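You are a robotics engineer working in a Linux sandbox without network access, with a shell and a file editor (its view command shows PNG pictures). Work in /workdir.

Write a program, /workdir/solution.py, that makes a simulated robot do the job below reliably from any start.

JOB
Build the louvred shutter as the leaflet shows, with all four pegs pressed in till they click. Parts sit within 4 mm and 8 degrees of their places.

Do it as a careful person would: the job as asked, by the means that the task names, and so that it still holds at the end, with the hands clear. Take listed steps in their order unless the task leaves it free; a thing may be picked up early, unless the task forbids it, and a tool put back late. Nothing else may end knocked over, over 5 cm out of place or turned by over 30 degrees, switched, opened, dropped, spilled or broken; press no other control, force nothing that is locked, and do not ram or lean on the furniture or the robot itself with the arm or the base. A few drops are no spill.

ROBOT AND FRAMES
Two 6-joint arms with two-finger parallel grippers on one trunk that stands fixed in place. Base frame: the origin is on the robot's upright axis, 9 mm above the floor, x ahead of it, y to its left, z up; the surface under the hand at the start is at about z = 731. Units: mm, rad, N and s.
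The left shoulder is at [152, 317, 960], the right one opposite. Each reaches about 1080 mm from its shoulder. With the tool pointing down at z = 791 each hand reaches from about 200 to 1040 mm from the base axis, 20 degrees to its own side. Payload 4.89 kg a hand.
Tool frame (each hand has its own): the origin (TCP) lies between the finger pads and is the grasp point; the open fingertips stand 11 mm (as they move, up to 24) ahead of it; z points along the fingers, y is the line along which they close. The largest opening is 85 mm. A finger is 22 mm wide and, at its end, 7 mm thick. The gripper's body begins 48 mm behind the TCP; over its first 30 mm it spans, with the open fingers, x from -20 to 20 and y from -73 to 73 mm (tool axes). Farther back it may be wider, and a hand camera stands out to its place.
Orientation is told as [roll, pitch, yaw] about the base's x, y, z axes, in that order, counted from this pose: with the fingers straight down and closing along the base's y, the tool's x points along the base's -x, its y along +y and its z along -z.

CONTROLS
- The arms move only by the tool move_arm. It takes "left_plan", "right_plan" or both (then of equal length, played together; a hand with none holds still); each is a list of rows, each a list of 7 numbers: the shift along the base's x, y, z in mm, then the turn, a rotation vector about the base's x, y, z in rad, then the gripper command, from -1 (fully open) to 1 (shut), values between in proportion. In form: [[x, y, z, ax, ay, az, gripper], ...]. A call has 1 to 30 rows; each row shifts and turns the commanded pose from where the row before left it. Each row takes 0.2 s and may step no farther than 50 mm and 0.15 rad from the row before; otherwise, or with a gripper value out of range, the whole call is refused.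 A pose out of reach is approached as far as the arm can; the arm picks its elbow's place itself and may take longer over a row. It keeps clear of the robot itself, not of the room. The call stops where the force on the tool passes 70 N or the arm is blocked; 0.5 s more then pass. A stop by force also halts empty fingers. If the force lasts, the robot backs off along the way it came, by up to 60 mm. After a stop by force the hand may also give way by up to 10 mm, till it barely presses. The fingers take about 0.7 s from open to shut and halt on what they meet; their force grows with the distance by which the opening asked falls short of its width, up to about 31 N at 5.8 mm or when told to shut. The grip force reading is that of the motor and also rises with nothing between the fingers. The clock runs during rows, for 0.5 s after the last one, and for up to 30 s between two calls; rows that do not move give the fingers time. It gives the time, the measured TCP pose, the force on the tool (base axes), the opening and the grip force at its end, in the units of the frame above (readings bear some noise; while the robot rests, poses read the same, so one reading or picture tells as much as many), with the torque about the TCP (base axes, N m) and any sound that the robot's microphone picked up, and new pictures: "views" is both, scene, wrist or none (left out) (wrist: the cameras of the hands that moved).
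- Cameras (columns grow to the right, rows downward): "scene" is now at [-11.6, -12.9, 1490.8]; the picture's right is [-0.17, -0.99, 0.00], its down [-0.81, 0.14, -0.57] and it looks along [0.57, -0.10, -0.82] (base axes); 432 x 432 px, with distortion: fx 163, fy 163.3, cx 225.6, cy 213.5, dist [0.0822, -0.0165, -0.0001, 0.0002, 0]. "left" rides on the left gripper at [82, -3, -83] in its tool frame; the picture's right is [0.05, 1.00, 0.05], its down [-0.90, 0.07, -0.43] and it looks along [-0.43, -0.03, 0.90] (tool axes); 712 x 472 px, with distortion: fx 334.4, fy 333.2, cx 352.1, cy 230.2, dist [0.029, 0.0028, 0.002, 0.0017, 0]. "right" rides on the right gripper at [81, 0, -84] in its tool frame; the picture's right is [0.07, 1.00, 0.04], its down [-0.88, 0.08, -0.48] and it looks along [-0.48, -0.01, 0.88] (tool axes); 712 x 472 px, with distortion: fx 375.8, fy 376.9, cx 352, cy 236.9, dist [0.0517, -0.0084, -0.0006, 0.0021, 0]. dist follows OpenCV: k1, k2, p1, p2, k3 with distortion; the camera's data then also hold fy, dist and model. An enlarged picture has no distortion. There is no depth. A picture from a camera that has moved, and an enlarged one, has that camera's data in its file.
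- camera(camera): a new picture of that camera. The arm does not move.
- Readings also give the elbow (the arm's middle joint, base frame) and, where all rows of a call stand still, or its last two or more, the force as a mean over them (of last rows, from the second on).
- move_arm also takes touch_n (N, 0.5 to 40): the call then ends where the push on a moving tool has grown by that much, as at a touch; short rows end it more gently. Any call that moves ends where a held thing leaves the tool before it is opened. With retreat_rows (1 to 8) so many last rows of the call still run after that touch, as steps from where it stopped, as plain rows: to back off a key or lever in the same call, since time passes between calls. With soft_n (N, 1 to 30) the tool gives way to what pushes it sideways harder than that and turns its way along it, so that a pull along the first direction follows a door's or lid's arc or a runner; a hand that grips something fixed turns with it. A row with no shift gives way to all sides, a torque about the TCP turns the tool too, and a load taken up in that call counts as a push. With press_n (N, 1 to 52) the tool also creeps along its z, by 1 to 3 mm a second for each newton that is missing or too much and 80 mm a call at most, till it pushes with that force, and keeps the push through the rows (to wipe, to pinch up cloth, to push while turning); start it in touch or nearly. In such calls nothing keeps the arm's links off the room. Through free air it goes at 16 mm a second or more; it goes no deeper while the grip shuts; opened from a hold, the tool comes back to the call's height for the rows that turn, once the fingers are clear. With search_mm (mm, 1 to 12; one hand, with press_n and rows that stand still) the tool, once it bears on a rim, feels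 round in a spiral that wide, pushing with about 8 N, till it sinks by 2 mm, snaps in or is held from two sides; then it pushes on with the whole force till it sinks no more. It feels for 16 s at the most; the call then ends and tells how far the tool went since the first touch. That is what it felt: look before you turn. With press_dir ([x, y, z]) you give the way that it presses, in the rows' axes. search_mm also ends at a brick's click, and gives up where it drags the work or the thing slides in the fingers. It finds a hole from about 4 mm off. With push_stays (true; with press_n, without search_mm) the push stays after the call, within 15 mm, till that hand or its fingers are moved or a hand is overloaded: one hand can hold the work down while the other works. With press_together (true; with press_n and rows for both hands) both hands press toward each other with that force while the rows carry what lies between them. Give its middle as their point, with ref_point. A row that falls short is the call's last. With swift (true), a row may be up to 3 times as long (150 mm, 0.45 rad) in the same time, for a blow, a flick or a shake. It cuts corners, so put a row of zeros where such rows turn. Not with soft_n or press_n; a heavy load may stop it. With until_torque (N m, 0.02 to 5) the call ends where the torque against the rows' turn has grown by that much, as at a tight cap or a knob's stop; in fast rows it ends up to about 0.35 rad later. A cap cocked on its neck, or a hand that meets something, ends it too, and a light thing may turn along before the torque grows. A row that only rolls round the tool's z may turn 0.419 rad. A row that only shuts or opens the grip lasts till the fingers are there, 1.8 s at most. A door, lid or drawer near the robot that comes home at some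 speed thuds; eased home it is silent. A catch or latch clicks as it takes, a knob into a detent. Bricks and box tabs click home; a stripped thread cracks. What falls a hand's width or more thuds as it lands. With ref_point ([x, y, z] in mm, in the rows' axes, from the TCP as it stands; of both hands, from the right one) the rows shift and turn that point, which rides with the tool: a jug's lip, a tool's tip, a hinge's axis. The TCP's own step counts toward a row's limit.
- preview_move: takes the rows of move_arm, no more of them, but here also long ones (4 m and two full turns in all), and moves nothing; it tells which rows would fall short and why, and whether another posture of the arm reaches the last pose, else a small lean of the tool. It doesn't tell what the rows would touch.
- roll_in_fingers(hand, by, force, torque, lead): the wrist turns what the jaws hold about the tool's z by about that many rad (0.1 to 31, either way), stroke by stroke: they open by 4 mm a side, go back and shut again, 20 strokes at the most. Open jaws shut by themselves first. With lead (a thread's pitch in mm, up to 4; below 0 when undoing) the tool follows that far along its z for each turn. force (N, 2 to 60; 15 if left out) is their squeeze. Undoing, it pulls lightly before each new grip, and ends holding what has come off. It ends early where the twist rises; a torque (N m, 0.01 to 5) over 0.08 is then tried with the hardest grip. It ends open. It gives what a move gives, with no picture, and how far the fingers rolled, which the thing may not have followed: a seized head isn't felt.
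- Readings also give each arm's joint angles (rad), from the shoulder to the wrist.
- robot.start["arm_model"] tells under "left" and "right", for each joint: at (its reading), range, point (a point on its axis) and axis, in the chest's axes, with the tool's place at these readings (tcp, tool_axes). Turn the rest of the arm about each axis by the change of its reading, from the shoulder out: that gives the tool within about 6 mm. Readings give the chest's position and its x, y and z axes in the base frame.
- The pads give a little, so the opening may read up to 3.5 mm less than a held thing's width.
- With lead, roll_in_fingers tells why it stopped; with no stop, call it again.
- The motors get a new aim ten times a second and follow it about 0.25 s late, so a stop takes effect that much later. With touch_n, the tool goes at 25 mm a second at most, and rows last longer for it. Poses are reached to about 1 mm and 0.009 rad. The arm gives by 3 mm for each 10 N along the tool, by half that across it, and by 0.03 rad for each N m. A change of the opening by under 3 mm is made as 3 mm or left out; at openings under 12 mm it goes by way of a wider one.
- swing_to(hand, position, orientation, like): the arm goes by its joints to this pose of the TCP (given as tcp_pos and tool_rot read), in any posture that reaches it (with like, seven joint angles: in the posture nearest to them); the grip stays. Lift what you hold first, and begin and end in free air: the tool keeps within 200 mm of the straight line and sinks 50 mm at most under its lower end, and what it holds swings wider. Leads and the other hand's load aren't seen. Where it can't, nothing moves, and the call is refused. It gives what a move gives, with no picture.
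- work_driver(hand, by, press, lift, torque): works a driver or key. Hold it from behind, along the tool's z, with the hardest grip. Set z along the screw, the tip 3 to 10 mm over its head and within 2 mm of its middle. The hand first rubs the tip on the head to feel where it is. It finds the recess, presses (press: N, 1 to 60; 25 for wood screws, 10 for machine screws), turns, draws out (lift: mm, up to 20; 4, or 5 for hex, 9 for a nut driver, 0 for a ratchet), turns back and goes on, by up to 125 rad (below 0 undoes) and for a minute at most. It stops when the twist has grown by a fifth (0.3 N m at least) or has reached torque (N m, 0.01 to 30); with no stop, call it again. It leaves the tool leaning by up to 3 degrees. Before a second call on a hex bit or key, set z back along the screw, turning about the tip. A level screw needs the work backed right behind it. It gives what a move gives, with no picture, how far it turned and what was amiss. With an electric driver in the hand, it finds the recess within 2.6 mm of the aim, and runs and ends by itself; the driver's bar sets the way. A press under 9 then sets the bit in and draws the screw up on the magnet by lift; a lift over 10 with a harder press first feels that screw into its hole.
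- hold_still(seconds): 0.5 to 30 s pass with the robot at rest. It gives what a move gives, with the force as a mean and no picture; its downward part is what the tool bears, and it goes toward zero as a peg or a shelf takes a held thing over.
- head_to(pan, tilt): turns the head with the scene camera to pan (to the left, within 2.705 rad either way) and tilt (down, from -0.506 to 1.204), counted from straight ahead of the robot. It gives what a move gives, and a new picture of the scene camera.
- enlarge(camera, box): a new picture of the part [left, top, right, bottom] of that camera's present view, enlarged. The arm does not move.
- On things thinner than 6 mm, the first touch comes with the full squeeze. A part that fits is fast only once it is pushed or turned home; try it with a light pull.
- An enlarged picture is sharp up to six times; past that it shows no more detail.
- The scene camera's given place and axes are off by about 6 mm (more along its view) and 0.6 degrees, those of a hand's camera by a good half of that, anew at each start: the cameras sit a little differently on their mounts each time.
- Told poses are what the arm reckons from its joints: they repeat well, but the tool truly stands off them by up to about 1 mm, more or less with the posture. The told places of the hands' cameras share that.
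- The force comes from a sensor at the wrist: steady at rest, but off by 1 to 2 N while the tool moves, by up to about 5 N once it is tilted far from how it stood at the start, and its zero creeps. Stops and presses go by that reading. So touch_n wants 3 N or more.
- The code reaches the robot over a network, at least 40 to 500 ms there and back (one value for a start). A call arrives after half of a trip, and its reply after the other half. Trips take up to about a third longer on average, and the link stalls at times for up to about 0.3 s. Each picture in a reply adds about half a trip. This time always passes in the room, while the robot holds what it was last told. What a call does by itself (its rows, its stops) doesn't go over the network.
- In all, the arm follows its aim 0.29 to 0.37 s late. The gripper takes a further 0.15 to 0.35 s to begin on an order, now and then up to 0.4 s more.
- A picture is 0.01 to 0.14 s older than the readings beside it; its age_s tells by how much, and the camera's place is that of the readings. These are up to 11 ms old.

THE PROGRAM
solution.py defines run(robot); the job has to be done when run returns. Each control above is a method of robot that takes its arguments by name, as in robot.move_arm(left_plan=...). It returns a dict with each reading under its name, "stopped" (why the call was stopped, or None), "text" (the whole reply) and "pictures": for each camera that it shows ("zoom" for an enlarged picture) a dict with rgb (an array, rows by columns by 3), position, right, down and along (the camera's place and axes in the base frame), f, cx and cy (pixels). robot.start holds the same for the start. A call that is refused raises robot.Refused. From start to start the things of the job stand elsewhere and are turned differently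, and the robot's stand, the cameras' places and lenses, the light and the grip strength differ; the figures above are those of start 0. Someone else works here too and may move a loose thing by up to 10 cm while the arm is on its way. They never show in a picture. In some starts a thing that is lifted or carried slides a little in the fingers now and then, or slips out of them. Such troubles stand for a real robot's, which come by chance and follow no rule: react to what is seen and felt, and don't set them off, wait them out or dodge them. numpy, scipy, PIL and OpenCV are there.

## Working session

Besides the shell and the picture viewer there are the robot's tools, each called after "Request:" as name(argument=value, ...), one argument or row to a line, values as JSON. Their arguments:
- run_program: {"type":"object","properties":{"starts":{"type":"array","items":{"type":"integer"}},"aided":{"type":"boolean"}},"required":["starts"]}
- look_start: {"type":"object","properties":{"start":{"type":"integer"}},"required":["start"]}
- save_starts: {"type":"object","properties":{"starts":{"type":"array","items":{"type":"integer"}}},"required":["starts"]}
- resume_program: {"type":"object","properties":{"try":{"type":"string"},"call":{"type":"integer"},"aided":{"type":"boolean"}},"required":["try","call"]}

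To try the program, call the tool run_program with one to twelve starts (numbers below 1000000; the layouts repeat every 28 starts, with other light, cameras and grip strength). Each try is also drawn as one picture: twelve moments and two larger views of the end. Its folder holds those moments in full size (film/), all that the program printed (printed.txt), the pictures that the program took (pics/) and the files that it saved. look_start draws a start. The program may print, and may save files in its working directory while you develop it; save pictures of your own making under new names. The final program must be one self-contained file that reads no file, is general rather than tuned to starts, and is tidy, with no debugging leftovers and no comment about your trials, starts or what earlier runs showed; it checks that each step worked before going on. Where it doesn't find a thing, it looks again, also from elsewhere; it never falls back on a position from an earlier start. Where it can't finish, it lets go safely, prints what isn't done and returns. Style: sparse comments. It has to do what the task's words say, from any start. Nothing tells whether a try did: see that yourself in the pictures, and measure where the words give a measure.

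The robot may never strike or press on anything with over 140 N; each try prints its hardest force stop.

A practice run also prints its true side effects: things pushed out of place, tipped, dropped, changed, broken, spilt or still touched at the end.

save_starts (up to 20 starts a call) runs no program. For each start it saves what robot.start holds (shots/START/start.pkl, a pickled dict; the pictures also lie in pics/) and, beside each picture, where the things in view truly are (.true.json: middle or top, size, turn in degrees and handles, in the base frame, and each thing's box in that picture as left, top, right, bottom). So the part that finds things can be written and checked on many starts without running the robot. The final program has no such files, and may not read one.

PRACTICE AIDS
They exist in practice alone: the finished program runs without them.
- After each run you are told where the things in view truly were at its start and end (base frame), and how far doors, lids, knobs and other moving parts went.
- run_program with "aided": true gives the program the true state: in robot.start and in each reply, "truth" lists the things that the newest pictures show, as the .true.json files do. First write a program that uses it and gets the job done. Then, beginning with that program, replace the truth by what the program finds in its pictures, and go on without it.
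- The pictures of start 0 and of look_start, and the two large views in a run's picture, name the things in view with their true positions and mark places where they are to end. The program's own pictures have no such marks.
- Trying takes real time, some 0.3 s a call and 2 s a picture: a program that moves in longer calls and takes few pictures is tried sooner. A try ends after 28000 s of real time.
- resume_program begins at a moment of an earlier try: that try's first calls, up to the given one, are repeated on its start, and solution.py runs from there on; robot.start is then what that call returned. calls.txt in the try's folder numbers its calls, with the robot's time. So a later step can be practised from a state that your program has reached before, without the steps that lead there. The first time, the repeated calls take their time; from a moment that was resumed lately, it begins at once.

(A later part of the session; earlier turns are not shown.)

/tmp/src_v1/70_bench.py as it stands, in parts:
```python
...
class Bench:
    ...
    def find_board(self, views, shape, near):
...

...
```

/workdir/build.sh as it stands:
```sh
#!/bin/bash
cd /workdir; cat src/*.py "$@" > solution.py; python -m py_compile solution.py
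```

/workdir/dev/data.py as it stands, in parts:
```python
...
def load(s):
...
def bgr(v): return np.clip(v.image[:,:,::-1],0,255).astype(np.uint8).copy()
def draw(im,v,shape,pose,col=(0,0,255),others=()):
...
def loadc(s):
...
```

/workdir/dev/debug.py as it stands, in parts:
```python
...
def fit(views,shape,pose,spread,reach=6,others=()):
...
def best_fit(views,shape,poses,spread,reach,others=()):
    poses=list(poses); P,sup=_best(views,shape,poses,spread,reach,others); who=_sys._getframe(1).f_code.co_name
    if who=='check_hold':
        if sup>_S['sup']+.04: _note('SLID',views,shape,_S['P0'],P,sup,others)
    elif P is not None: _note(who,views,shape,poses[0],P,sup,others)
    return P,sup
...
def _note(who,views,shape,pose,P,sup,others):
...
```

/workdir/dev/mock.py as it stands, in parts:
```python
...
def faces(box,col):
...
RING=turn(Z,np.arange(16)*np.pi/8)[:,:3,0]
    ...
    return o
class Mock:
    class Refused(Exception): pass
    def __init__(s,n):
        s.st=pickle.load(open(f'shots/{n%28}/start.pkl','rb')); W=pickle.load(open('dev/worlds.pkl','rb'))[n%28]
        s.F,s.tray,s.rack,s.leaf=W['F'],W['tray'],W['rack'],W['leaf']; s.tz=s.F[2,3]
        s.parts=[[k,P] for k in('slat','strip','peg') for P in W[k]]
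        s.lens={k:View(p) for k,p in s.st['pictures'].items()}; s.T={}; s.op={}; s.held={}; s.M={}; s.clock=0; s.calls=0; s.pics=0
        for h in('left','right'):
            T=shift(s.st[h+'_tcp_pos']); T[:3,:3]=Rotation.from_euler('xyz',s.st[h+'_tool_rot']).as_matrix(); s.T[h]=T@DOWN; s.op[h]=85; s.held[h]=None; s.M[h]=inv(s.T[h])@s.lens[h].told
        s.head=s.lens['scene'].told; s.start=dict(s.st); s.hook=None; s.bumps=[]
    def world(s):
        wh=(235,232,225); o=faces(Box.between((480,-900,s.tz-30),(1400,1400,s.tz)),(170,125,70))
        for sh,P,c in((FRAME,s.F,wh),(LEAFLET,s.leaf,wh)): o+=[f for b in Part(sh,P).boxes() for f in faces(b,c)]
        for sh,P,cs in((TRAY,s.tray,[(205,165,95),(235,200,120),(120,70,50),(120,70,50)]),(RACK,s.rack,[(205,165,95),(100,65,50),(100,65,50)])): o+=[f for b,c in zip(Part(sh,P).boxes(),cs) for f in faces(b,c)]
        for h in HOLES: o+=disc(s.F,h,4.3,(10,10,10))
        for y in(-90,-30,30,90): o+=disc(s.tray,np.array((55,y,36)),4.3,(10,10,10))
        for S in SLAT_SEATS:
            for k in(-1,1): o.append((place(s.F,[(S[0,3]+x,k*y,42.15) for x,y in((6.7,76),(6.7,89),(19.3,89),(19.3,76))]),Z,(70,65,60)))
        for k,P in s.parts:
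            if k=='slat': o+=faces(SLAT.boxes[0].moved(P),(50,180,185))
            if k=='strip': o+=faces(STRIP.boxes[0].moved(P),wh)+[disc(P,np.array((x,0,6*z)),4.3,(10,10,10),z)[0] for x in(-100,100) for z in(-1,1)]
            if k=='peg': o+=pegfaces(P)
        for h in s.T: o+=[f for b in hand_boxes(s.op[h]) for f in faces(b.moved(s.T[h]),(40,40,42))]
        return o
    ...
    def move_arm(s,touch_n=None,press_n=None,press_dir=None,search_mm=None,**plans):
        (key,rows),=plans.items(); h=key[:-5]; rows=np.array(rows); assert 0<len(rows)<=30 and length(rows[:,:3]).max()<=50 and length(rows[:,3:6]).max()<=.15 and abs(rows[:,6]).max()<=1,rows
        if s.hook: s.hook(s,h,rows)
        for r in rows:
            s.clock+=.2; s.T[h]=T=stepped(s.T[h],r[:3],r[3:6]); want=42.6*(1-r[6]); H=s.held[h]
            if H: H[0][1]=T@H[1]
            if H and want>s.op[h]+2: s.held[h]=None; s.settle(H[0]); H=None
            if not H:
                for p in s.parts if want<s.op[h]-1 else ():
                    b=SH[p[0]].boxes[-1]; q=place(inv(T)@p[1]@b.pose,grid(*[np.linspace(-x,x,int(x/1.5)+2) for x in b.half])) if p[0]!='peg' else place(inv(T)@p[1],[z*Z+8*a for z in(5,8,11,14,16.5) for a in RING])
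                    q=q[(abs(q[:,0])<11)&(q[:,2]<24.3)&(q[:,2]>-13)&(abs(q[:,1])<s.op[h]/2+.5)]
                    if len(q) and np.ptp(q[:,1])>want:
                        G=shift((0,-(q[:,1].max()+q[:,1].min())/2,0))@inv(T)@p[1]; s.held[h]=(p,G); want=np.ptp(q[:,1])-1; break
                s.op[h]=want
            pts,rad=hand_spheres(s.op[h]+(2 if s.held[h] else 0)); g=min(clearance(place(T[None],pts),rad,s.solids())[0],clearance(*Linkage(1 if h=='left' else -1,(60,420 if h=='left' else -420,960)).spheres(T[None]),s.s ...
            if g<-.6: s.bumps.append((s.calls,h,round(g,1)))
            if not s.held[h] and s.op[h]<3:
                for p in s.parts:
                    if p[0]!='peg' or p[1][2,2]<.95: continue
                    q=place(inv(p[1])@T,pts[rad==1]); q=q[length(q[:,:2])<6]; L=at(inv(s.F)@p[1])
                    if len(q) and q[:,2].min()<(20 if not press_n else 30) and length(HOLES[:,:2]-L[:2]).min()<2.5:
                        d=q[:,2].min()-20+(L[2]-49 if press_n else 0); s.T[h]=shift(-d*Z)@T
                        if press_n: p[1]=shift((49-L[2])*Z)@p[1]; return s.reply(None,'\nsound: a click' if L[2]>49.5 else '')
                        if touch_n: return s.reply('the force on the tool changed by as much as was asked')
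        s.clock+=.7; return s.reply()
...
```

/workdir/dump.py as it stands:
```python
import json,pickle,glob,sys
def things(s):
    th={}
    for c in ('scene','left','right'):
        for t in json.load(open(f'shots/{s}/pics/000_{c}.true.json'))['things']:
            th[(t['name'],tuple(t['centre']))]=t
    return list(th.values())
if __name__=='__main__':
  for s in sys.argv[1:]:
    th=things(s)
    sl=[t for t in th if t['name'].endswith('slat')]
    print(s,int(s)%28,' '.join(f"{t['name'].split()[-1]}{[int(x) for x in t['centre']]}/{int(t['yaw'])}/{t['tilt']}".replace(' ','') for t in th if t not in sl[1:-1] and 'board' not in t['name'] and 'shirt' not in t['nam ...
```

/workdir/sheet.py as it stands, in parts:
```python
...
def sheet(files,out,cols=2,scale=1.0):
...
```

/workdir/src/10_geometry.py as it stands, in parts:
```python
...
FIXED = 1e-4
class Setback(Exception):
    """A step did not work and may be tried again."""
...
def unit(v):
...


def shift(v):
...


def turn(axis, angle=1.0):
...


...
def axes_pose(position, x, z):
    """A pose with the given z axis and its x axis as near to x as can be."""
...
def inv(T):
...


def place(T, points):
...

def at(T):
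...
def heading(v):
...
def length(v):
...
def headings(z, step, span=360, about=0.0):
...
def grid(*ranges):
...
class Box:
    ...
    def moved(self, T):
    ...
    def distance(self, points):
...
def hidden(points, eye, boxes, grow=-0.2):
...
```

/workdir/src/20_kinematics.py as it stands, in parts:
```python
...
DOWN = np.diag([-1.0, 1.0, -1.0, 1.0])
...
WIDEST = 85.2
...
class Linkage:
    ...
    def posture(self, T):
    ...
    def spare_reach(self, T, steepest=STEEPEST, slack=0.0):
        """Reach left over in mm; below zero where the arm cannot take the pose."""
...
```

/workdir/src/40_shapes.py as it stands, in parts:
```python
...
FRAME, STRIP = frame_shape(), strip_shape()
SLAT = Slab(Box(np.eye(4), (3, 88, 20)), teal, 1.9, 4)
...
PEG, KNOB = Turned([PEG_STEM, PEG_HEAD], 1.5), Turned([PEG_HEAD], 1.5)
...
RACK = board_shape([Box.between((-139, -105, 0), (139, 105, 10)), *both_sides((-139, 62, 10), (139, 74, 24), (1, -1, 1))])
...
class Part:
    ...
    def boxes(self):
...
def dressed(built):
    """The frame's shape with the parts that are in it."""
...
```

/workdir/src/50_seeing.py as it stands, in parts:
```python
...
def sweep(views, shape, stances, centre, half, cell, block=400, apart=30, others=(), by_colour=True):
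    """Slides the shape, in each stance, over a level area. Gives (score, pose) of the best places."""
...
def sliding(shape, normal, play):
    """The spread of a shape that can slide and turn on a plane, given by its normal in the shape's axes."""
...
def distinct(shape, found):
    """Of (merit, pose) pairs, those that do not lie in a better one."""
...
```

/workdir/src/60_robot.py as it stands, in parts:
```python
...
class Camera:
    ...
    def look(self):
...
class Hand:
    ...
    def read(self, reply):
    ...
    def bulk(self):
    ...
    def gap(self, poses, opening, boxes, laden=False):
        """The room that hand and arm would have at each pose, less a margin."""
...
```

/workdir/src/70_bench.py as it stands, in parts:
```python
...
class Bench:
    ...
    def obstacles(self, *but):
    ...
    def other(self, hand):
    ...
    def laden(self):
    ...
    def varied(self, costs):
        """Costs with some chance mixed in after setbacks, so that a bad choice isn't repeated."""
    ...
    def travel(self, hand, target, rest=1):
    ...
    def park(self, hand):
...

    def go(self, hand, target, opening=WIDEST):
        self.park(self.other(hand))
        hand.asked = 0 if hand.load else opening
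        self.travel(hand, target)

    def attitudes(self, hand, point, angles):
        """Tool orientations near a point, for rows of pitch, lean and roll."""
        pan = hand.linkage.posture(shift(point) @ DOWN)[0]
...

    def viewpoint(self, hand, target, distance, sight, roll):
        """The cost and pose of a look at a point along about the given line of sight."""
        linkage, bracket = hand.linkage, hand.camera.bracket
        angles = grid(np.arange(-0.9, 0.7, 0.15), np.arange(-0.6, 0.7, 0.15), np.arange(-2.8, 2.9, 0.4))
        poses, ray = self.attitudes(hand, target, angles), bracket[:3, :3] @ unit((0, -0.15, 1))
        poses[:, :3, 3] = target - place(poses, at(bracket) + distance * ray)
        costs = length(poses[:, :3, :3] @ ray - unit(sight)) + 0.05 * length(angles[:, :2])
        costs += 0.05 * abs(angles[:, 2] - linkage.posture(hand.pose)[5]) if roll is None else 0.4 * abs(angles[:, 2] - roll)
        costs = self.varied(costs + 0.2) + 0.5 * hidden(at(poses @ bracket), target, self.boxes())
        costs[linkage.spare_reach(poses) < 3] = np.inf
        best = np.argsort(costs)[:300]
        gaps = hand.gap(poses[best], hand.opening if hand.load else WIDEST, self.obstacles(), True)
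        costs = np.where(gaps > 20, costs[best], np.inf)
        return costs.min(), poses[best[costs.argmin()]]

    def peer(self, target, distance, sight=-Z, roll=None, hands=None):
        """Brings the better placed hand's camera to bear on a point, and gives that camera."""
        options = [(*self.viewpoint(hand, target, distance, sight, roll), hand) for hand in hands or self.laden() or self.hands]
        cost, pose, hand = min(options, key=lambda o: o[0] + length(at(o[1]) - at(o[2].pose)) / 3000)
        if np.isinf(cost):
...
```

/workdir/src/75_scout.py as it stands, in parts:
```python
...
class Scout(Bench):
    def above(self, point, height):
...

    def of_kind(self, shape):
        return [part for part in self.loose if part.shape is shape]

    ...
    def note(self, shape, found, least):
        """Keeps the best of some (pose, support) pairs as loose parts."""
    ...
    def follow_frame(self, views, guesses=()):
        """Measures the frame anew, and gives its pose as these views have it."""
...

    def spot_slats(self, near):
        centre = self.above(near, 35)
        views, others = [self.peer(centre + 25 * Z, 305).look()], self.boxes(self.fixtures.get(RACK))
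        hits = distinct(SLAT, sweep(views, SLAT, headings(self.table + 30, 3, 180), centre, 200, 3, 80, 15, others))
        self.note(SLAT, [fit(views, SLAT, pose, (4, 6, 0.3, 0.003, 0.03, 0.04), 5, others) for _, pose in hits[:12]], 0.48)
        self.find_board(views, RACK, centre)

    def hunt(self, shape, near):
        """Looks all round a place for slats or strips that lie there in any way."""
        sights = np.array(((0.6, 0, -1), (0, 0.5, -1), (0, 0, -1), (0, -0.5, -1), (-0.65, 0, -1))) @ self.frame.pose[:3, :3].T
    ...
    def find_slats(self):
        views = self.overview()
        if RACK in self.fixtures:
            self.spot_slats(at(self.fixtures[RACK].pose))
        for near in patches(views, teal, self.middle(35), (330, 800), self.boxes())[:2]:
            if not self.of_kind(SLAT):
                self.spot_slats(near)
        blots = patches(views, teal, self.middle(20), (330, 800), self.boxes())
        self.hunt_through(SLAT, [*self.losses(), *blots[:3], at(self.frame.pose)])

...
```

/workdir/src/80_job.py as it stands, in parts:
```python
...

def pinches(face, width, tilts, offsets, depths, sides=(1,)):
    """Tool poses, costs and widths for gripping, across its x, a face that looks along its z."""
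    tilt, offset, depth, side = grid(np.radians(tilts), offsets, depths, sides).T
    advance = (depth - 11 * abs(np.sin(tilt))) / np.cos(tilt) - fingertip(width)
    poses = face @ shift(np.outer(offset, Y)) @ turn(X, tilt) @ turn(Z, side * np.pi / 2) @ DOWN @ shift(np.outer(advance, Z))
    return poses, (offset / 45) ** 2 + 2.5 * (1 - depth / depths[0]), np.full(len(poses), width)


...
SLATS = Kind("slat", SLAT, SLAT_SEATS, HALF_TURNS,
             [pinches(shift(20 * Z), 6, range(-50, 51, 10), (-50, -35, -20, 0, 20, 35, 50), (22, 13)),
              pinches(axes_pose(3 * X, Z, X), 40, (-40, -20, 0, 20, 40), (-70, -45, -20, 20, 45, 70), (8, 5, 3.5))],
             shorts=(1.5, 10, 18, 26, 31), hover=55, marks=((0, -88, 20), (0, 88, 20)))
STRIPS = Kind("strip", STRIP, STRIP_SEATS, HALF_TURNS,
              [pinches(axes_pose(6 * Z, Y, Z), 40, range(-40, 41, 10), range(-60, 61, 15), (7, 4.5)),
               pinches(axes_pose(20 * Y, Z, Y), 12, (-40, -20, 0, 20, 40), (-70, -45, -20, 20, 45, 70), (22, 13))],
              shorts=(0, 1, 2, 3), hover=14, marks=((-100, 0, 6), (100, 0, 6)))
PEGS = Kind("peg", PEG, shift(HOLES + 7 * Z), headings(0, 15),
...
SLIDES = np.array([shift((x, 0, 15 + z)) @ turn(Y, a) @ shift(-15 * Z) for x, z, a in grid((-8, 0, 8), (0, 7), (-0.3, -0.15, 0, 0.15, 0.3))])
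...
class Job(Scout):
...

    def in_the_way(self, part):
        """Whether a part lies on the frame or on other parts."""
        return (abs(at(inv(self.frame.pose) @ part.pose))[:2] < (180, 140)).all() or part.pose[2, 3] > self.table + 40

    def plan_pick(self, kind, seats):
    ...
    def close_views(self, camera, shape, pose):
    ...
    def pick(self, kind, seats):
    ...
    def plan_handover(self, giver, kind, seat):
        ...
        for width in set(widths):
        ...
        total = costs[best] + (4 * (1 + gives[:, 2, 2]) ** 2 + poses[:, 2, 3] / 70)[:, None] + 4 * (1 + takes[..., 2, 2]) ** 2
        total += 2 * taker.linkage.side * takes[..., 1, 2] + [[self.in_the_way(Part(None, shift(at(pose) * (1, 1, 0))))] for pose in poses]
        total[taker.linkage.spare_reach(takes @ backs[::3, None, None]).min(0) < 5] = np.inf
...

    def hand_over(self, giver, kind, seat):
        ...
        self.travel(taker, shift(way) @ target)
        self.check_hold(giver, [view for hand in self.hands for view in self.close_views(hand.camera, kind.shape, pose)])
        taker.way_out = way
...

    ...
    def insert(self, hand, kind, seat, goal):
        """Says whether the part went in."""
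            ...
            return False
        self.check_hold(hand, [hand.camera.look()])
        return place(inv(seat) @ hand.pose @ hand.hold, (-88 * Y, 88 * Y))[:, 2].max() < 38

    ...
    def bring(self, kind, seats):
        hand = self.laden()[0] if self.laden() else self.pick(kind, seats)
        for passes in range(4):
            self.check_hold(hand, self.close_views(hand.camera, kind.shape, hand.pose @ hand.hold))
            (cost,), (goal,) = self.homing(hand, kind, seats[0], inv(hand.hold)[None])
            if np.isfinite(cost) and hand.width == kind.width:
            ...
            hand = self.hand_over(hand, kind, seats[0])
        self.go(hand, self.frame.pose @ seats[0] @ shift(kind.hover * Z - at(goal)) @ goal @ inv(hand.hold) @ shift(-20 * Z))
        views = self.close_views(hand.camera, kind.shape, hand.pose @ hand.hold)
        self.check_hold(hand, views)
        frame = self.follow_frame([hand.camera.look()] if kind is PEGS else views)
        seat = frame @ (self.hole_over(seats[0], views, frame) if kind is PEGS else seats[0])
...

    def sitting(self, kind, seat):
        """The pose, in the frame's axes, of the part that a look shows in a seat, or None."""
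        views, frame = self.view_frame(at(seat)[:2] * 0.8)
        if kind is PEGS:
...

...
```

```bash
cd /workdir; for n in 0 23; do grep -n -m1 -B12 -A14 SETBACK /tmp/mock/$n/log.txt | cut -c1-190; echo; done; grep -A14 "DONE slat 8" /tmp/mock/23/log.txt | cut -c1-190
```

```text
9-[51 74s r21]   fit check_hold SLAT 0.90 d [ 0.  -0.2  0.7] r[ 0.5  0.  -0.1] 
10-[51 74s r21]   fit SLID SLAT 0.97 d [ 0.  -0.4 -0.4] r[ 3.1 -0.4 -0.2] 
11-[51 74s r21]   fit follow_frame WORK 0.99 d [ 0. -0. -0.] r[-0. -0. -0.] 
12-[53 77s r21] feel left [-0.2  0.2  0.5] F[0. 0. 0.] load [-79.3   3.2  59.2]
13-[54 78s r21] feel left [-0.2  0.3  0.5] F[0. 0. 0.] load [-79.3  -0.9  59.2]
14-[55 80s r21] feel left [-0.  -0.4 -0.3] F[0. 0. 0.] load [-83.9  -0.5  54.3]
15-[56 83s r21] feel left [ 0.4 -0.5  0.2] F[0. 0. 0.] load [-104.5   -0.5   24.3]
16-[57 83s r22]   fit check_hold SLAT 0.93 d [-0. -0. -0.] r[-0.4  0.1  0. ] 
17-[57 83s r22]   fit SLID SLAT 0.98 d [-0.  -0.7  0.2] r[-7.3  0.7  0.4] 
18-[58 84s r22] jaws left 13 -> 13.0 at [768.5 -29.  786.4] tilt 36 cam [-1.   0.3 -0.1]
19-[61 89s r23]   fit follow_frame WORK 0.97 d [-0.  0.  0.] r[ 0. -0.  0.] 
20-[61 89s r23]   fit sitting SLAT 0.63 d [-0.3  0.   0. ] r[-5.4  1.7  0.1] 
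21:[61 89s r23] SETBACK fill the slat does not sit in its place
22-[63 91s r23]   fit follow_frame WORK 0.99 d [-0.  0.  0.] r[-0.  0.  0.] 
23-[65 93s r24]   fit follow_frame WORK 0.97 d [ 0. -0. -0.] r[ 0. -0. -0.] 
24-[65 93s r24]   fit sitting SLAT 0.64 d [-0.2  0.  -0.1] r[-5.5  1.7  0.1] 
25-[82 116s r33]   fit hunt SLAT 0.97 d [0.6 4.3 0.8] r[ 2.7  1.8 -1.6] 
26-[82 116s r33] find SLAT missing 0 [847 213 773] [842 177 773] [852 249 773] [861 320 773] [838 142 773] [829  70 773] [833 106 773] [767 -14 767]
27-[82 116s r37] plan_pick right [767.5 -14.1 767. ] grasp 74 [  0.  -20.   22.2] w6 tilt 41 cam [-1.   0.2  0.1]
28-[85 128s r37]   fit pick SLAT 0.52 d [-1.   0.   0.2] r[-0.  -0.1 -0.1] 
29-[87 132s r37] feel left [-0.3 -0.3  0.4] F[0. 0. 0.]
30-[88 133s r37] jaws right 0 -> 6.4 at [746.7 -23.8 785.6] tilt 41 cam [-1.   0.2  0.1]
31-[90 135s r37]   fit check_hold SLAT 0.86 d [0.5 2.4 2.4] r[ 0.1 -3.7  0.2] 
32-[93 144s r38]   fit check_hold SLAT 0.93 d [0.1 0.5 0.4] r[ 1.  -0.3 -0.1] 
33-[93 144s r38]   fit follow_frame WORK 0.99 d [-0.  0. -0.] r[ 0. -0.  0.] 
34-[95 147s r38] feel left [-0.3  0.3  0.1] F[0. 0. 0.] load [-79.3  -2.6  59.7]
35-[96 148s r38] feel left [-0.3  0.3  0.1] F[0. 0. 0.] load [-79.3   1.5  59.7]

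126-[193 305s r53] plan_handover [650.    0.  875.1] r[-90.2 -97.  -36.8] (np.int64(2), np.int64(89))
127-[198 319s r53]   fit check_hold SLAT 0.88 d [ 1.1 -0.8 -0.1] r[ 0.2 -3.  -0.3] 
128-[200 323s r55] feel left [ 0.1  0.4 -0. ] F[0. 0. 0.]
129-[201 324s r55] jaws right 0 -> 5.1 at [632.7 -28.1 898.2] tilt 48 cam [-1.  0.  0.]
130-[202 325s r55] jaws left 50 -> 50.0 at [694.5  16.3 884. ] tilt 38 cam [ 1.   0.1 -0.1]
131-[204 327s r55]   fit check_hold SLAT 0.98 d [-0.1 -1.1  1.8] r[-0.1  0.   0. ] 
132-[204 327s r56] plan_handover [ 650.  -250.   875.1] r[ 34.2 -23.1  48.5] (np.int64(0), np.int64(232))
133-[210 347s r56]   fit check_hold SLAT 0.83 d [-0.   0.7 -1.4] r[0.  0.1 0.1] 
134-[212 351s r58] feel left [ 0.2 -0.   0. ] F[0. 0. 0.]
135-[213 353s r58] jaws left 0 -> 39.0 at [ 634.2 -220.1  895.9] tilt 51 cam [-1.   0.  -0.1]
136-[214 354s r58] jaws right 16 -> 16.0 at [ 663.9 -280.8  892. ] tilt 46 cam [ 0.8 -0.4 -0.5]
137-[216 356s r58]   fit check_hold SLAT 0.92 d [ 1.   2.9 -0.1] r[-0.1  0.6 -0.1] 
138:[216 356s r59] SETBACK bring the slat's place is out of reach
139-[219 367s r59]   fit follow_frame WORK 0.96 d [ 0.  0. -0.] r[ 0. -0.  0.] 
140-[220 367s r59]   fit check_hold SLAT 0.75 d [ 0.1 -0.9 -0.1] r[-0.  -0.3 -0.1] 
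141-[220 367s r61] plan_handover [ 650.  -250.   875.1] r[ 49.8 -19.6  36.1] (np.int64(0), np.int64(75))
142-[224 378s r61]   fit check_hold SLAT 0.76 d [-0.8 -1.   0.3] r[-0.  -0.8  0.2] 
143-[226 382s r63] feel left [-0.5  0.5  0.5] F[0. 0. 0.]
144-[227 383s r63] jaws right 0 -> 5.1 at [ 662.1 -286.   880.5] tilt 53 cam [ 0.6 -0.5 -0.6]
145-[228 384s r63] jaws left 50 -> 50.0 at [ 643.3 -228.1  903.8] tilt 38 cam [-1.   0.1  0.1]
146-[230 386s r63]   fit check_hold SLAT 0.94 d [-0.1 -2.1  2.3] r[ 1.7  0.3 -0. ] 
147-[230 386s r64] plan_handover [650.  250.  875.1] r[ 32.   24.1 -43.4] (np.int64(3), np.int64(163))
148-[235 401s r64]   fit check_hold SLAT 0.90 d [ 0.5 -0.6 -2.4] r[ 1.7 -1.3  0.2] 
149-[237 405s r66] feel left [ 0.2  0.5 -0.1] F[0. 0. 0.]
150-[238 406s r66] jaws left 0 -> 39.1 at [661.5 282.1 894.7] tilt 52 cam [-1.  -0.1  0.1]
151-[239 407s r66] jaws right 16 -> 16.0 at [641.5 221.3 892.3] tilt 38 cam [-0.7 -0.6 -0.3]
152-[241 409s r66]   fit check_hold SLAT 0.98 d [ 1.4 -1.1 -0.4] r[-0.1  0.4 -0.4] 

[292 515s r80] fill DONE slat 8
[301 527s r84]   fit find_strips STRIP 0.99 d [ 0.2 -0.1 -0.2] r[ 0.2 -0.  -0. ] 
[305 532s r85]   fit find_strips STRIP 0.83 d [ 9.2 -1.7 -7.8] r[-20.3  -0.4  -0. ] 
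[305 532s r85] find STRIP missing 0 [ 798 -420  769] [ 831 -335  762]
[305 532s r86] plan_pick right [ 798. -420.  769.] grasp 76 [30.   0.  21.6] w40 tilt 0 cam [-0.9  0.3  0. ]
[307 535s r86]   fit pick STRIP 0.98 d [-0.   0.   0.1] r[0.1 0.  0. ] 
[309 539s r86] feel left [ 0.  -0.   0.1] F[0. 0. 0.]
[310 540s r86] jaws right 0 -> 39.0 at [ 769.8 -409.7  790.6] tilt 0 cam [-0.9  0.3  0. ]
[312 542s r86]   fit check_hold STRIP 0.99 d [-0.  -0.  -0.1] r[-0. -0. -0.] 
[314 548s r87]   fit check_hold STRIP 0.99 d [-0.  0. -0.] r[-0. -0. -0.] 
[314 548s r88]   fit follow_frame WORK 0.00 d [-0.  0.  0.] r[0. 0. 0.] 
[314 548s r88] SETBACK bring the frame is not where it was
[316 550s r88]   fit follow_frame WORK 0.98 d [ 0. -0.  0.] r[-0.  0.  0.] 
[317 550s r88]   fit check_hold STRIP 0.84 d [ 0.1 -0.  -0.1] r[-0. -0. -0.] 
[319 553s r89]   fit check_hold STRIP 0.99 d [-0.1  0.   0.1] r[-0.  0.  0.] 
```

```bash
cd /workdir && cat > dev/ed.py <<'E'
import glob
def sub(f,a,b,n=1):
    f=glob.glob(f'/workdir/src/{f}*')[0] if f.isdigit() else f
    s=open(f).read(); assert a in s,(f,a); open(f,'w').write(s.replace(a,b,n))
def method(f,name,new):
    """replace a def (method or function) by name"""
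    import re
    f=glob.glob(f'/workdir/src/{f}*')[0] if f.isdigit() else f
    s=open(f).read(); m=re.search(r'^( *)def '+name+r'\(.*?\n(?=\n*(?:\1(?! )\S|\S|\Z))',s,re.S|re.M); assert m,name
    open(f,'w').write(s[:m.start()]+new.lstrip('\n')+s[m.end():] if new else s[:m.start()]+s[m.end():].lstrip('\n'))
E
python - <<'E'
import sys; sys.path.insert(0,'dev')
from ed import *
method('70','go','''
    def go(self, hand, target, opening=WIDEST):
        if not self.other(hand).load:
            self.park(self.other(hand))
        hand.asked = 0 if hand.load else opening
        self.travel(hand, target)
''')
method('70','viewpoint','''
    def viewpoint(self, hand, target, distance, sight, roll):
        """The cost and pose of a look at a point along about the given line of sight."""
        linkage, bracket = hand.linkage, hand.camera.bracket
        staying = self.other(hand).bulk() if self.other(hand).load else []
        angles = grid(np.arange(-0.9, 0.7, 0.15), np.arange(-0.9, 1.0, 0.15), np.arange(-2.8, 2.9, 0.4))
        poses, ray = self.attitudes(hand, target, angles), bracket[:3, :3] @ unit((0, -0.15, 1))
        poses[:, :3, 3] = target - place(poses, at(bracket) + distance * ray)
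        costs = length(poses[:, :3, :3] @ ray - unit(sight)) + 0.05 * length(angles[:, :2])
        costs += 0.05 * abs(angles[:, 2] - linkage.posture(hand.pose)[5]) if roll is None else 0.4 * abs(angles[:, 2] - roll)
        screens = [box for box in self.boxes() + staying if box.distance(target) > 0]
        costs = self.varied(costs + 0.2) + 0.5 * hidden(at(poses @ bracket), target, screens)
        costs[linkage.spare_reach(poses) < 3] = np.inf
        for best in np.array_split(np.argsort(costs), 8):
            free = hand.gap(poses[best], hand.opening if hand.load else WIDEST, self.obstacles() + staying, True) > 25
            if free.any():
                return costs[best[free.argmax()]], poses[best[free.argmax()]]
        return np.inf, hand.pose
''')
method('75','view_frame','''
    def view_frame(self, spot=(0, 0), sight=-Z):
        """Looks down on a spot of the frame, which may have been moved. Gives the views and the frame's pose in them."""
        views = [self.peer(place(self.frame.pose, (*spot, 70)), 255, self.frame.pose[:3, :3] @ sight).look()]
        stances = headings(self.table, 3, 150, heading(self.frame.pose[:3, 0]))
        hits = sweep(views, dressed(self.built), stances, self.above(at(self.frame.pose), 45), 130, 5)
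        return views, self.follow_frame(views, [pose for _, pose in hits[:2]])
''')
method('75','spot_slats','''
    def spot_slats(self, near):
        centre = self.above(near, 35)
        views, others = [self.peer(centre + 25 * Z, 305).look()], self.boxes(self.fixtures.get(RACK))
        hits = distinct(SLAT, sweep(views, SLAT, headings(self.table + 30, 3, 180), centre, 200, 3, 80, 15, others))
        guesses = [pose for _, pose in hits if not self.over_frame(at(pose))][:12]
        self.note(SLAT, [fit(views, SLAT, pose, (4, 6, 0.3, 0.003, 0.03, 0.04), 5, others) for pose in guesses], 0.48)
        self.find_board(views, RACK, centre)
''')
sub('75','''    def of_kind(self''','''    def over_frame(self, points):
        return (abs(place(inv(self.frame.pose), points)[..., :2]) < (160, 120)).all(-1)

    def of_kind(self''')
sub('75','if not self.of_kind(SLAT):','if not self.of_kind(SLAT) and not self.over_frame(near):')
method('80','in_the_way','''
    def in_the_way(self, part):
        return self.over_frame(at(part.pose)) or part.pose[2, 3] > self.table + 40
''')
sub('80',"[[self.in_the_way(Part(None, shift(at(pose) * (1, 1, 0))))] for pose in poses]","self.over_frame(at(poses))[:, None]")
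method('80','check_hold','''
    def measure_hold(self, hand, views):
        """Finds how the part sits in the fingers, from the views of both hands."""
        others = self.boxes()
        pose, _ = best_fit(views, hand.load, hand.pose @ SLIDES @ hand.hold, sliding(hand.load, hand.hold[1, :3], 8), 7, others)
        pose, _ = fit(views[:1], hand.load, pose, sliding(hand.load, hand.hold[1, :3], 1), 2.5, others)
        if min(fit([view], hand.load, pose, sliding(hand.load, hand.hold[1, :3], 1.5), 3, others)[1] for view in views) < 0.25:
            raise Setback("the part does not show in the fingers")
        hand.hold = inv(hand.pose) @ pose

    def check_hold(self, hand, doubted=False):
        """Looks at the held part, and has the other hand look too if it seems to have slid."""
        shape, thought = hand.load, hand.pose @ hand.hold
        views = self.close_views(hand.camera, shape, thought)
        pose, support = fit(views, shape, thought, sliding(shape, hand.hold[1, :3], 1.5), 4, self.boxes())
        if not doubted and support > 0.5 and length(place(pose, shape.hull) - place(thought, shape.hull)).max() < 3:
            hand.hold = inv(hand.pose) @ pose
            return views
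        witness, closing = self.other(hand), hand.pose[:3, 1]
        sight = closing * np.sign(closing[:2] @ (at(thought) - witness.linkage.shoulder)[:2]) - 0.7 * Z
        camera = self.peer(at(thought), 300, sight, hands=[witness])
        self.measure_hold(hand, views + self.close_views(camera, shape, thought))
        self.park(witness)
        return views
''')
sub('80',"self.check_hold(giver, [view for hand in self.hands for","self.measure_hold(giver, [view for hand in (giver, taker) for")
sub('80',"self.check_hold(hand, [hand.camera.look()])","self.check_hold(hand)")
sub('80',"            self.check_hold(hand, self.close_views(hand.camera, kind.shape, hand.pose @ hand.hold))\n","            self.check_hold(hand, again and not passes)\n")
sub('80',"        hand = self.laden()[0] if self.laden() else self.pick(kind, seats)\n","        again = bool(self.laden())\n        hand = self.laden()[0] if again else self.pick(kind, seats)\n")
sub('80','''        self.go(hand, self.frame.pose @ seats[0] @ shift(kind.hover * Z - at(goal)) @ goal @ inv(hand.hold) @ shift(-20 * Z))
        views = self.close_views(hand.camera, kind.shape, hand.pose @ hand.hold)
        self.check_hold(hand, views)
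''','''        beside = -0.5 * at(seats[0]) * Y * (kind is STRIPS)  # a strip right above its rail would hide it
        self.go(hand, self.frame.pose @ seats[0] @ shift(beside + kind.hover * Z - at(goal)) @ goal @ inv(hand.hold) @ shift(-20 * Z))
        views = self.check_hold(hand)
''')
sub('80',"self.view_frame(at(seat)[:2] * 0.8)","self.view_frame(at(seat)[:2] * 0.8, 0.25 * X * (kind is SLATS) - Z)")
sub('dev/debug.py','''    if who=='check_hold':
        if sup>_S['sup']+.04: _note('SLID',views,shape,_S['P0'],P,sup,others)
    elif P is not None:''','''    if P is not None:''')
sub('dev/mock.py',"if k=='slat': o+=faces(SLAT.boxes[0].moved(P),(50,180,185))","if k=='slat': o+=[(place(P,q),P[:3,:3]@n,(50,180,185)) for q,n in SLATF]")
sub('dev/mock.py',"class Mock:","""def hullfaces(pts):
    from scipy.spatial import ConvexHull
    o=[]
    for e in np.unique(ConvexHull(pts).equations.round(4)+0.,axis=0):
        q=pts[abs(pts@e[:3]+e[3])<.05]; r=(q-q.mean(0))@axes_pose(0*Z,(.3,.5,.8),e[:3])[:3,:3]; o.append((q[np.argsort(heading(r))],e[:3]))
    return o
SLATF=hullfaces(np.array([c*(np.array((3,88,20))-1+a) for c in grid((-1,1),(-1,1),(-1,1)) for a in np.eye(3)]))
class Mock:""")
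E
./build.sh dev/debug.py; export OMP_NUM_THREADS=1 OPENBLAS_NUM_THREADS=1; timeout 560 python dev/mock.py 0 23; for n in 0 23; do grep -n -m1 -B12 -A4 SETBACK /tmp/mock/$n/log.txt | cut -c1-190; echo; done
```

```text
Not done: 0 of 8 slats, 1 of 2 strips, 4 of 4 pegs (no strip can be gripped).
23 (8, 1, 0) 195c 150p 93s 10 
Not done: 0 of 8 slats, 0 of 2 strips, 1 of 4 pegs (the grip missed).
0 (8, 2, 3) 427c 244p 183s 15 
181-[283 426s r63]   ! right the force on the tool changed by as much as was asked  F [0, 0, 0] op 0.0
182-[283 426s r63] feel left [  0.   -0.1 -10.4] F[0. 0. 0.]
183-[284 426s r63]   ! right  ['sound: a click'] F [0, 0, 0] op 0.0
184-[284 426s r63] play PRESS [677.4   4.3 835.2] F[0. 0. 0.] op 0.0 {'stopped': None}
185-[286 429s r63]   ! right the force on the tool changed by as much as was asked  F [0, 0, 0] op 0.0
186-[286 429s r63] feel left [ 0.  -0.1 -2.9] F[0. 0. 0.]
187-[287 430s r63] fill DONE peg 1
188-[287 430s r66] plan_pick right [ 882.7 -544.5  751.2] grasp 66 [ 17.7   0.  -12. ] w8 tilt 0 cam [-0.9 -0.4 -0. ]
189-[289 434s r66]   fit pick PEG 0.99 d [-0.  0. -0.] r[ 0.   0.1 -0. ] 
190-[291 439s r66] feel left [ 0.   0.  -0.1] F[0. 0. 0.]
191-[292 440s r66] jaws right 0 -> 0.0 at [ 871.4 -549.   768.9] tilt 0 cam [-0.9 -0.4 -0. ]
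192-[293 441s r66] jaws right 14 -> 14.0 at [ 871.4 -549.   768.9] tilt 0 cam [-0.9 -0.4 -0. ]
193:[293 441s r66] SETBACK grip the grip missed
194-[296 447s r67]   fit follow_frame WORK 0.80 d [0.1 0.1 0.1] r[0. 0. 0.] 
195-[298 449s r68]   fit follow_frame WORK 0.84 d [-0.1 -0.1 -0. ] r[ 0.1 -0.  -0. ] 
196-[300 453s r68]   fit sitting PEG 0.15 d [-0.6  1.3  6.8] r[-1.  -0.2  0. ] 
197-[306 462s r70]   fit confirm_peg PEG 0.99 d [24.5 -0.1 -1.5] r[ 0.   0.4 -0. ] 

137-[213 328s r45] jaws right 0 -> 39.0 at [ 769.8 -409.7  790.6] tilt 0 cam [-0.9  0.3  0. ]
138-[215 330s r45]   fit check_hold STRIP 0.99 d [-0.  -0.  -0.1] r[-0.  0. -0.] 
139-[217 335s r45]   fit check_hold STRIP 0.81 d [ 0.1  0.  -0. ] r[-0.  0.  0.] 
140-[217 335s r45]   fit follow_frame WORK 0.99 d [-0.  0.  0.] r[-0.  0. -0.] 
141-[219 339s r45] feel left [ 0.1 -0.1 -0.5] F[0. 0. 0.] load [ -3.1 -94.1  53. ]
142-[220 340s r45] feel left [-0.1 -0.3 -0.5] F[0. 0. 0.] load [  0.9 -93.9  53. ]
143-[221 341s r45] feel left [-0.   0.1  0. ] F[0. 0. 0.] load [  0.6 -94.   50. ]
144-[222 342s r45] feel left [ 0.  -0.4  0. ] F[0. 0. 0.] load [ -0.4 -96.   50. ]
145-[223 343s r45] jaws right 47 -> 47.0 at [ 708.  -131.2  816.7] tilt 0 cam [-0. -1.  0.]
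146-[226 347s r46]   fit follow_frame WORK 0.71 d [ 0.1  0.1 -0.1] r[-0.1  0.  -0. ] 
147-[226 347s r46]   fit sitting STRIP 0.63 d [-0.3 -0.3  1.5] r[-0.1  0.   0.1] 
148-[226 347s r46] fill DONE strip 1
149:[226 347s r46] SETBACK plan_pick no strip can be gripped
150-[228 349s r47]   fit follow_frame WORK 0.92 d [-0.  -0.2  0. ] r[-0.  0.  0.] 
151-[230 351s r47]   fit follow_frame WORK 0.96 d [-0. -0.  0.] r[-0. -0. -0.] 
152-[230 351s r47]   fit sitting STRIP 0.38 d [4.1 1.7 0.5] r[ 0.1 -0.7  0.7] 
153-[239 363s r51]   fit find_strips STRIP 0.84 d [ 9.2 -1.6 -7.9] r[-20.2  -0.4  -0. ] 
```

```bash
cd /workdir && python - <<'E'
import sys; sys.path.insert(0,'dev')
from ed import *
sub('dev/mock.py',"[z*Z+8*a for z in(5,8,11,14,16.5) for a in RING]","[z*Z+(8 if z>4 else 3.85)*a for z in(-15,-11,-7,-3,1,5,8,11,14,16.5) for a in RING]")
from data import *
W=pickle.load(open('dev/worlds.pkl','rb'))[23]
for P in W['strip']: print(inv(W['tray'])@P)
vs,tr,F=loadc(135)
V=[v for v in vs if v.label in('strip','strip2')]
print(tr['strip'])
sheet([draw(draw(bgr(v),v,STRIP,shift((F[2,3]-W['F'][2,3])*Z)@W['strip'][0]),v,STRIP,W['strip'][1]) for v in V],'v/a.png',2,1)
E
python dump.py 23 51 79 107 135 | cut -c1-250
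```

```text
[[   0.01   -0.85   -0.52 -105.08]
 [   1.      0.01    0.     30.97]
 [  -0.     -0.52    0.85   17.05]
 [   0.      0.      0.      1.  ]]
[[  0.22  -0.97   0.   -17.22]
 [  0.97   0.22   0.     8.97]
 [  0.     0.     1.    24.  ]
 [  0.     0.     0.     1.  ]]
[{'name': 'white cover strip', 'centre': [830.0, -337.0, 761.0], 'size': [270.0, 40.0, 12.0], 'yaw': -7.0, 'tilt': 33, 'foot_top_z': [745.0, 777.0]}, {'name': 'white cover strip', 'centre': [798.0, -420.0, 769.0], 'size': [270.0, 40.0, 12.0], 'yaw': -20.0, 'tilt': 0, 'foot_top_z': [763.0, 775.0]}]
23 23 frame[805,-105,760]/-92/0 slat[821,341,767]/91/0 slat[826,89,767]/91/0 strip[830,-337,753]/-7/33 strip[798,-420,761]/-20/0 peg[621,-257,745]/-18/90
51 23 frame[805,-105,766]/-92/0 slat[821,341,773]/91/0 slat[826,89,773]/91/0 strip[830,-337,759]/-7/33 strip[798,-420,767]/-20/0 peg[894,-531,760]/136/90 peg[750,-487,774]/-97/0 peg[799,-516,772]/177/0 peg[621,-257,751]/-18/90
79 23 frame[805,-105,769]/-92/0 slat[821,341,776]/91/0 slat[826,89,776]/91/0 strip[830,-337,762]/-7/33 strip[798,-420,770]/-20/0 peg[894,-531,764]/136/90 peg[750,-487,778]/-97/0 peg[799,-516,776]/177/0 peg[621,-257,754]/-18/90
107 23 frame[805,-105,770]/-92/0 slat[821,341,777]/91/0 slat[826,89,777]/91/0 strip[830,-337,763]/-7/33 strip[798,-420,771]/-20/0 peg[621,-257,755]/-18/90Traceback (most recent call last):
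  File "/workdir/dump.py", line 10, in <module>
    th=things(s)
  File "/workdir/dump.py", line 5, in things
    for t in json.load(open(f'shots/{s}/pics/000_{c}.true.json'))['things']:
                       ~~~~^^^^^^^^^^^^^^^^^^^^^^^^^^^^^^^^^^^^^
FileNotFoundError: [Errno 2] No such file or directory: 'shots/135/pics/000_scene.true.json'
```

View /workdir/v/a.png

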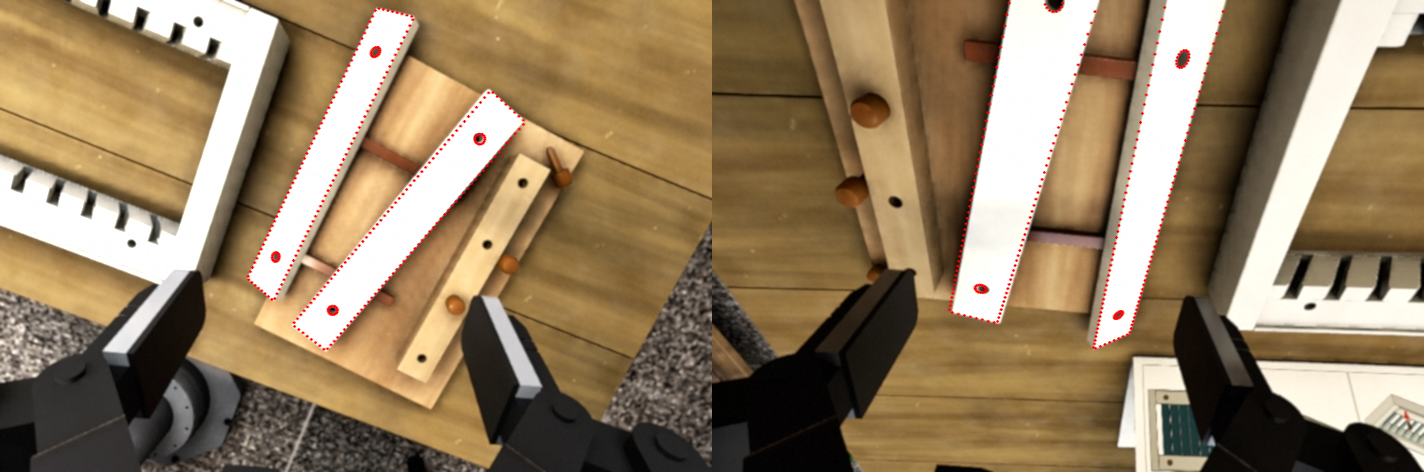

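```bash
cd /workdir && python - <<'E'
import sys; sys.path.insert(0,'dev')
from ed import *
sub('80','depths, sides=(1,)):','depths, sides=(1,), rolls=(0,)):')
sub('80','tilt, offset, depth, side = grid(np.radians(tilts), offsets, depths, sides).T','tilt, offset, depth, side, roll = grid(np.radians(tilts), offsets, depths, sides, np.radians(rolls)).T')
sub('80','''    poses = face @ shift(np.outer(offset, Y)) @ turn(X, tilt) @ turn(Z, side * np.pi / 2) @ DOWN @ shift(np.outer(advance, Z))
    return poses, (offset / 45) ** 2 + 2.5 * (1 - depth / depths[0]), np.full(len(poses), width)''','''    attitudes = turn(Y, roll) @ turn(X, tilt) @ turn(Z, side * np.pi / 2) @ DOWN
    costs = (offset / 45) ** 2 + 2.5 * (1 - depth / depths[0]) + 25 * abs(roll)
    return face @ shift(np.outer(offset, Y)) @ attitudes @ shift(np.outer(advance, Z)), costs, np.full(len(costs), width)''')
sub('80','''range(-60, 61, 15), (7, 4.5)),
''','''range(-60, 61, 15), (7, 4.5)),
               pinches(axes_pose(6 * Z, Y, Z), 40, (-20, 0, 20), (-50, -25, 0, 25, 50), (8, 6.5), rolls=(-14, -8, 8, 14)),
''')
method('50','sliding','''
def sliding(shape, normal, play, wobble=0.6):
    """The spread of a shape that can slide and turn on a plane, given by its normal in the shape's axes."""
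    across = abs(normal) > 0.7
    levers = length(np.cross(np.eye(3)[:, None], shape.hull)).max(1)
    spread = np.r_[np.where(across, 0.6, play), np.where(across, play, wobble) / levers]
    return spread * (1, 1, 1, 1, 1, FIXED if shape is PEG else 1)
''')
method('80','measure_hold','''
    def measure_hold(self, hand, views):
        """Finds how the part sits in the fingers, from the views of both hands."""
        shape, closing, others = hand.load, hand.hold[1, :3], self.boxes()
        pose, _ = best_fit(views, shape, hand.pose @ SLIDES @ hand.hold, sliding(shape, closing, 8, 1.5), 7, others)
        own, witnessed = (fit([view], shape, pose, sliding(shape, closing, 0.6, 0.3), 3, others) for view in views)
        if min(own[1], witnessed[1]) < 0.25:
            raise Setback("the part does not show in the fingers")
        hand.hold = inv(hand.pose) @ own[0]
''')
E
./build.sh dev/debug.py; export OMP_NUM_THREADS=1 OPENBLAS_NUM_THREADS=1; (python dev/mock.py 23 0 1 2 3 4 5 6 7 8 9 10 11 13 14 15 16 17 18 19 20 21 22 24 25 27 > /tmp/mockall.txt 2>&1 &) ; sleep 200; cat /tmp/mockall.txt
```

```text
Not done: 0 of 8 slats, 0 of 2 strips, 3 of 4 pegs (the part does not show in the fingers).
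0 (8, 2, 1) 228c 126p 83s 9 [(223, 'right', np.float64(-2.2)), (223, 'right', np.float64(-3.6)), (223, 'right', np.float64(-3.3))]
Not done: 0 of 8 slats, 2 of 2 strips, 4 of 4 pegs (the frame is not where it was).
1 (8, 0, 0) 246c 156p 92s 10 [(168, 'left', np.float64(-1.7)), (185, 'left', np.float64(-1.6)), (219, 'left', np.float64(-0.9))]
Not done: 0 of 8 slats, 1 of 2 strips, 4 of 4 pegs (no strip can be gripped).
23 (8, 1, 0) 282c 224p 179s 10 [(152, 'right', np.float64(-1.1))]
```

```bash
cd /workdir; pkill -f mock.py; for n in 0 1 23; do grep -n -m1 -B7 -A5 SETBACK /tmp/mock/$n/log.txt | cut -c1-190; echo; done; grep -c plan_handover /tmp/mock/23/log.txt;  grep -B5 -m1 plan_handover /tmp/mock/23/log.txt; ls /tmp/mock/0 | grep measure
```

```text
190-[291 439s r64] feel left [ 0.   0.  -0.1] F[0. 0. 0.]
191-[292 440s r64] jaws right 0 -> 6.7 at [ 871.4 -549.   768.9] tilt 0 cam [-0.9 -0.4 -0. ]
192-[294 442s r64]   fit check_hold PEG 0.00 d [ 0.  0. -0.] r[ 0. -0.  0.] 
193-[294 442s r64] unseen peer no view of the place
194-[296 447s r65]   fit follow_frame WORK 0.81 d [-0.   0.1  0.1] r[0. 0. 0.] 
195-[297 447s r65]   fit check_hold PEG 0.00 d [0. 0. 0.] r[ 0.  0. -0.] 
196-[299 452s r66]   fit measure_hold PEG 0.99 d [-1.  0. -9.] r[  0.1 -16.7   0. ] 
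197:[299 452s r66] SETBACK bring the part does not show in the fingers
198-[302 458s r67]   fit follow_frame WORK 0.81 d [-0.   0.   0.1] r[0. 0. 0.] 
199-[303 458s r67]   fit check_hold PEG 0.00 d [ 0. -0.  0.] r[0. 0. 0.] 
200-[305 463s r68]   fit measure_hold PEG 0.99 d [-1.2  0.1 -9. ] r[ -0.  -16.7  -0. ] 
201-[305 463s r68] SETBACK bring the part does not show in the fingers
202-[308 469s r69]   fit follow_frame WORK 0.82 d [ 0.1 -0.   0.1] r[ 0.  0. -0.] 

141-[220 349s r40] feel left [-0.4  0.3 -0.1] F[0. 0. 0.] load [  3.3 -93.6  52.5]
142-[221 350s r40] feel left [-0.2  0.4 -0.1] F[0. 0. 0.] load [ -0.8 -93.9  52.5]
143-[222 351s r40] feel left [ 0.1 -0.1  0.2] F[0. 0. 0.] load [ -0.6 -94.1  49.8]
144-[223 352s r40] feel left [0.2 0.  0.2] F[0. 0. 0.] load [  0.  -96.2  49.8]
145-[224 353s r40] jaws left 47 -> 47.0 at [788.4 228.8 804.9] tilt 20 cam [-0.2  0.9 -0.3]
146-[227 357s r41]   fit follow_frame WORK 0.69 d [-0.1 -0.   0. ] r[0. 0. 0.] 
147-[227 357s r41]   fit sitting STRIP 0.54 d [-0.2 -0.7  1.7] r[-1.9 -0.2 -0.2] 
148:[227 357s r41] SETBACK fill the strip does not sit in its place
149-[229 359s r41]   fit follow_frame WORK 0.63 d [-0.1 -0.1  0.2] r[-0.  0. -0.] 
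150-[231 361s r42]   fit follow_frame WORK 0.69 d [0.1 0.1 0. ] r[0. 0. 0.] 
151-[231 361s r42]   fit sitting STRIP 0.53 d [-0.2 -0.7  1.9] r[-1.8 -0.2 -0.1] 
152-[240 373s r45]   fit find_strips STRIP 0.99 d [ 0.8 -0.2 -0.6] r[ 1.1 -0.   0. ] 
153-[245 384s r46]   fit find_strips STRIP 0.93 d [  0.   23.5 -14.6] r[-8.8  0.  -0. ] 

156-[237 367s r44] feel left [ 0.5 -0.4  0.4] F[0. 0. 0.] load [-3.4 93.5 52.1]
157-[238 368s r44] feel left [0.3 0.4 0.4] F[0. 0. 0.] load [ 1.6 93.7 52.1]
158-[239 369s r44] feel left [ 0.4 -0.2 -0.3] F[0. 0. 0.] load [ 0.3 93.6 51.3]
159-[240 370s r44] feel left [ 0.4  0.2 -0.3] F[0. 0. 0.] load [ 0.2 95.6 51.3]
160-[241 371s r44] jaws right 47 -> 47.0 at [ 894.6 -133.6  816.2] tilt 14 cam [-0. -1.  0.]
161-[244 376s r45]   fit follow_frame WORK 0.58 d [-0.1 -0.1 -0.1] r[ 0.  -0.  -0.1] 
162-[244 376s r45]   fit sitting STRIP 0.54 d [ 0.3 -0.2  2. ] r[-0. -0. -0.] 
163:[244 376s r45] SETBACK fill the strip does not sit in its place
164-[246 377s r46]   fit follow_frame WORK 0.59 d [-0.   0.2 -0. ] r[-0. -0. -0.] 
165-[248 379s r46]   fit follow_frame WORK 0.58 d [ 0.  -0.2 -0.1] r[ 0. -0.  0.] 
166-[248 379s r46]   fit sitting STRIP 0.54 d [ 0.3 -0.1  2. ] r[-0. -0. -0.] 
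167-[257 393s r50]   fit find_strips STRIP 0.17 d [ 0.7 18.6  8.2] r[-38.1  -0.    0.1] 
168-[267 405s r56]   fit hunt STRIP 0.15 d [ -0.9 -21.5 -14.2] r[   3.2 -171.3  -11.1] 

0
f299_measure_hold.pkl
f305_measure_hold.pkl
f311_measure_hold.pkl
f317_measure_hold.pkl
f323_measure_hold.pkl
f329_measure_hold.pkl
f335_measure_hold.pkl
f341_measure_hold.pkl
f347_measure_hold.pkl
```

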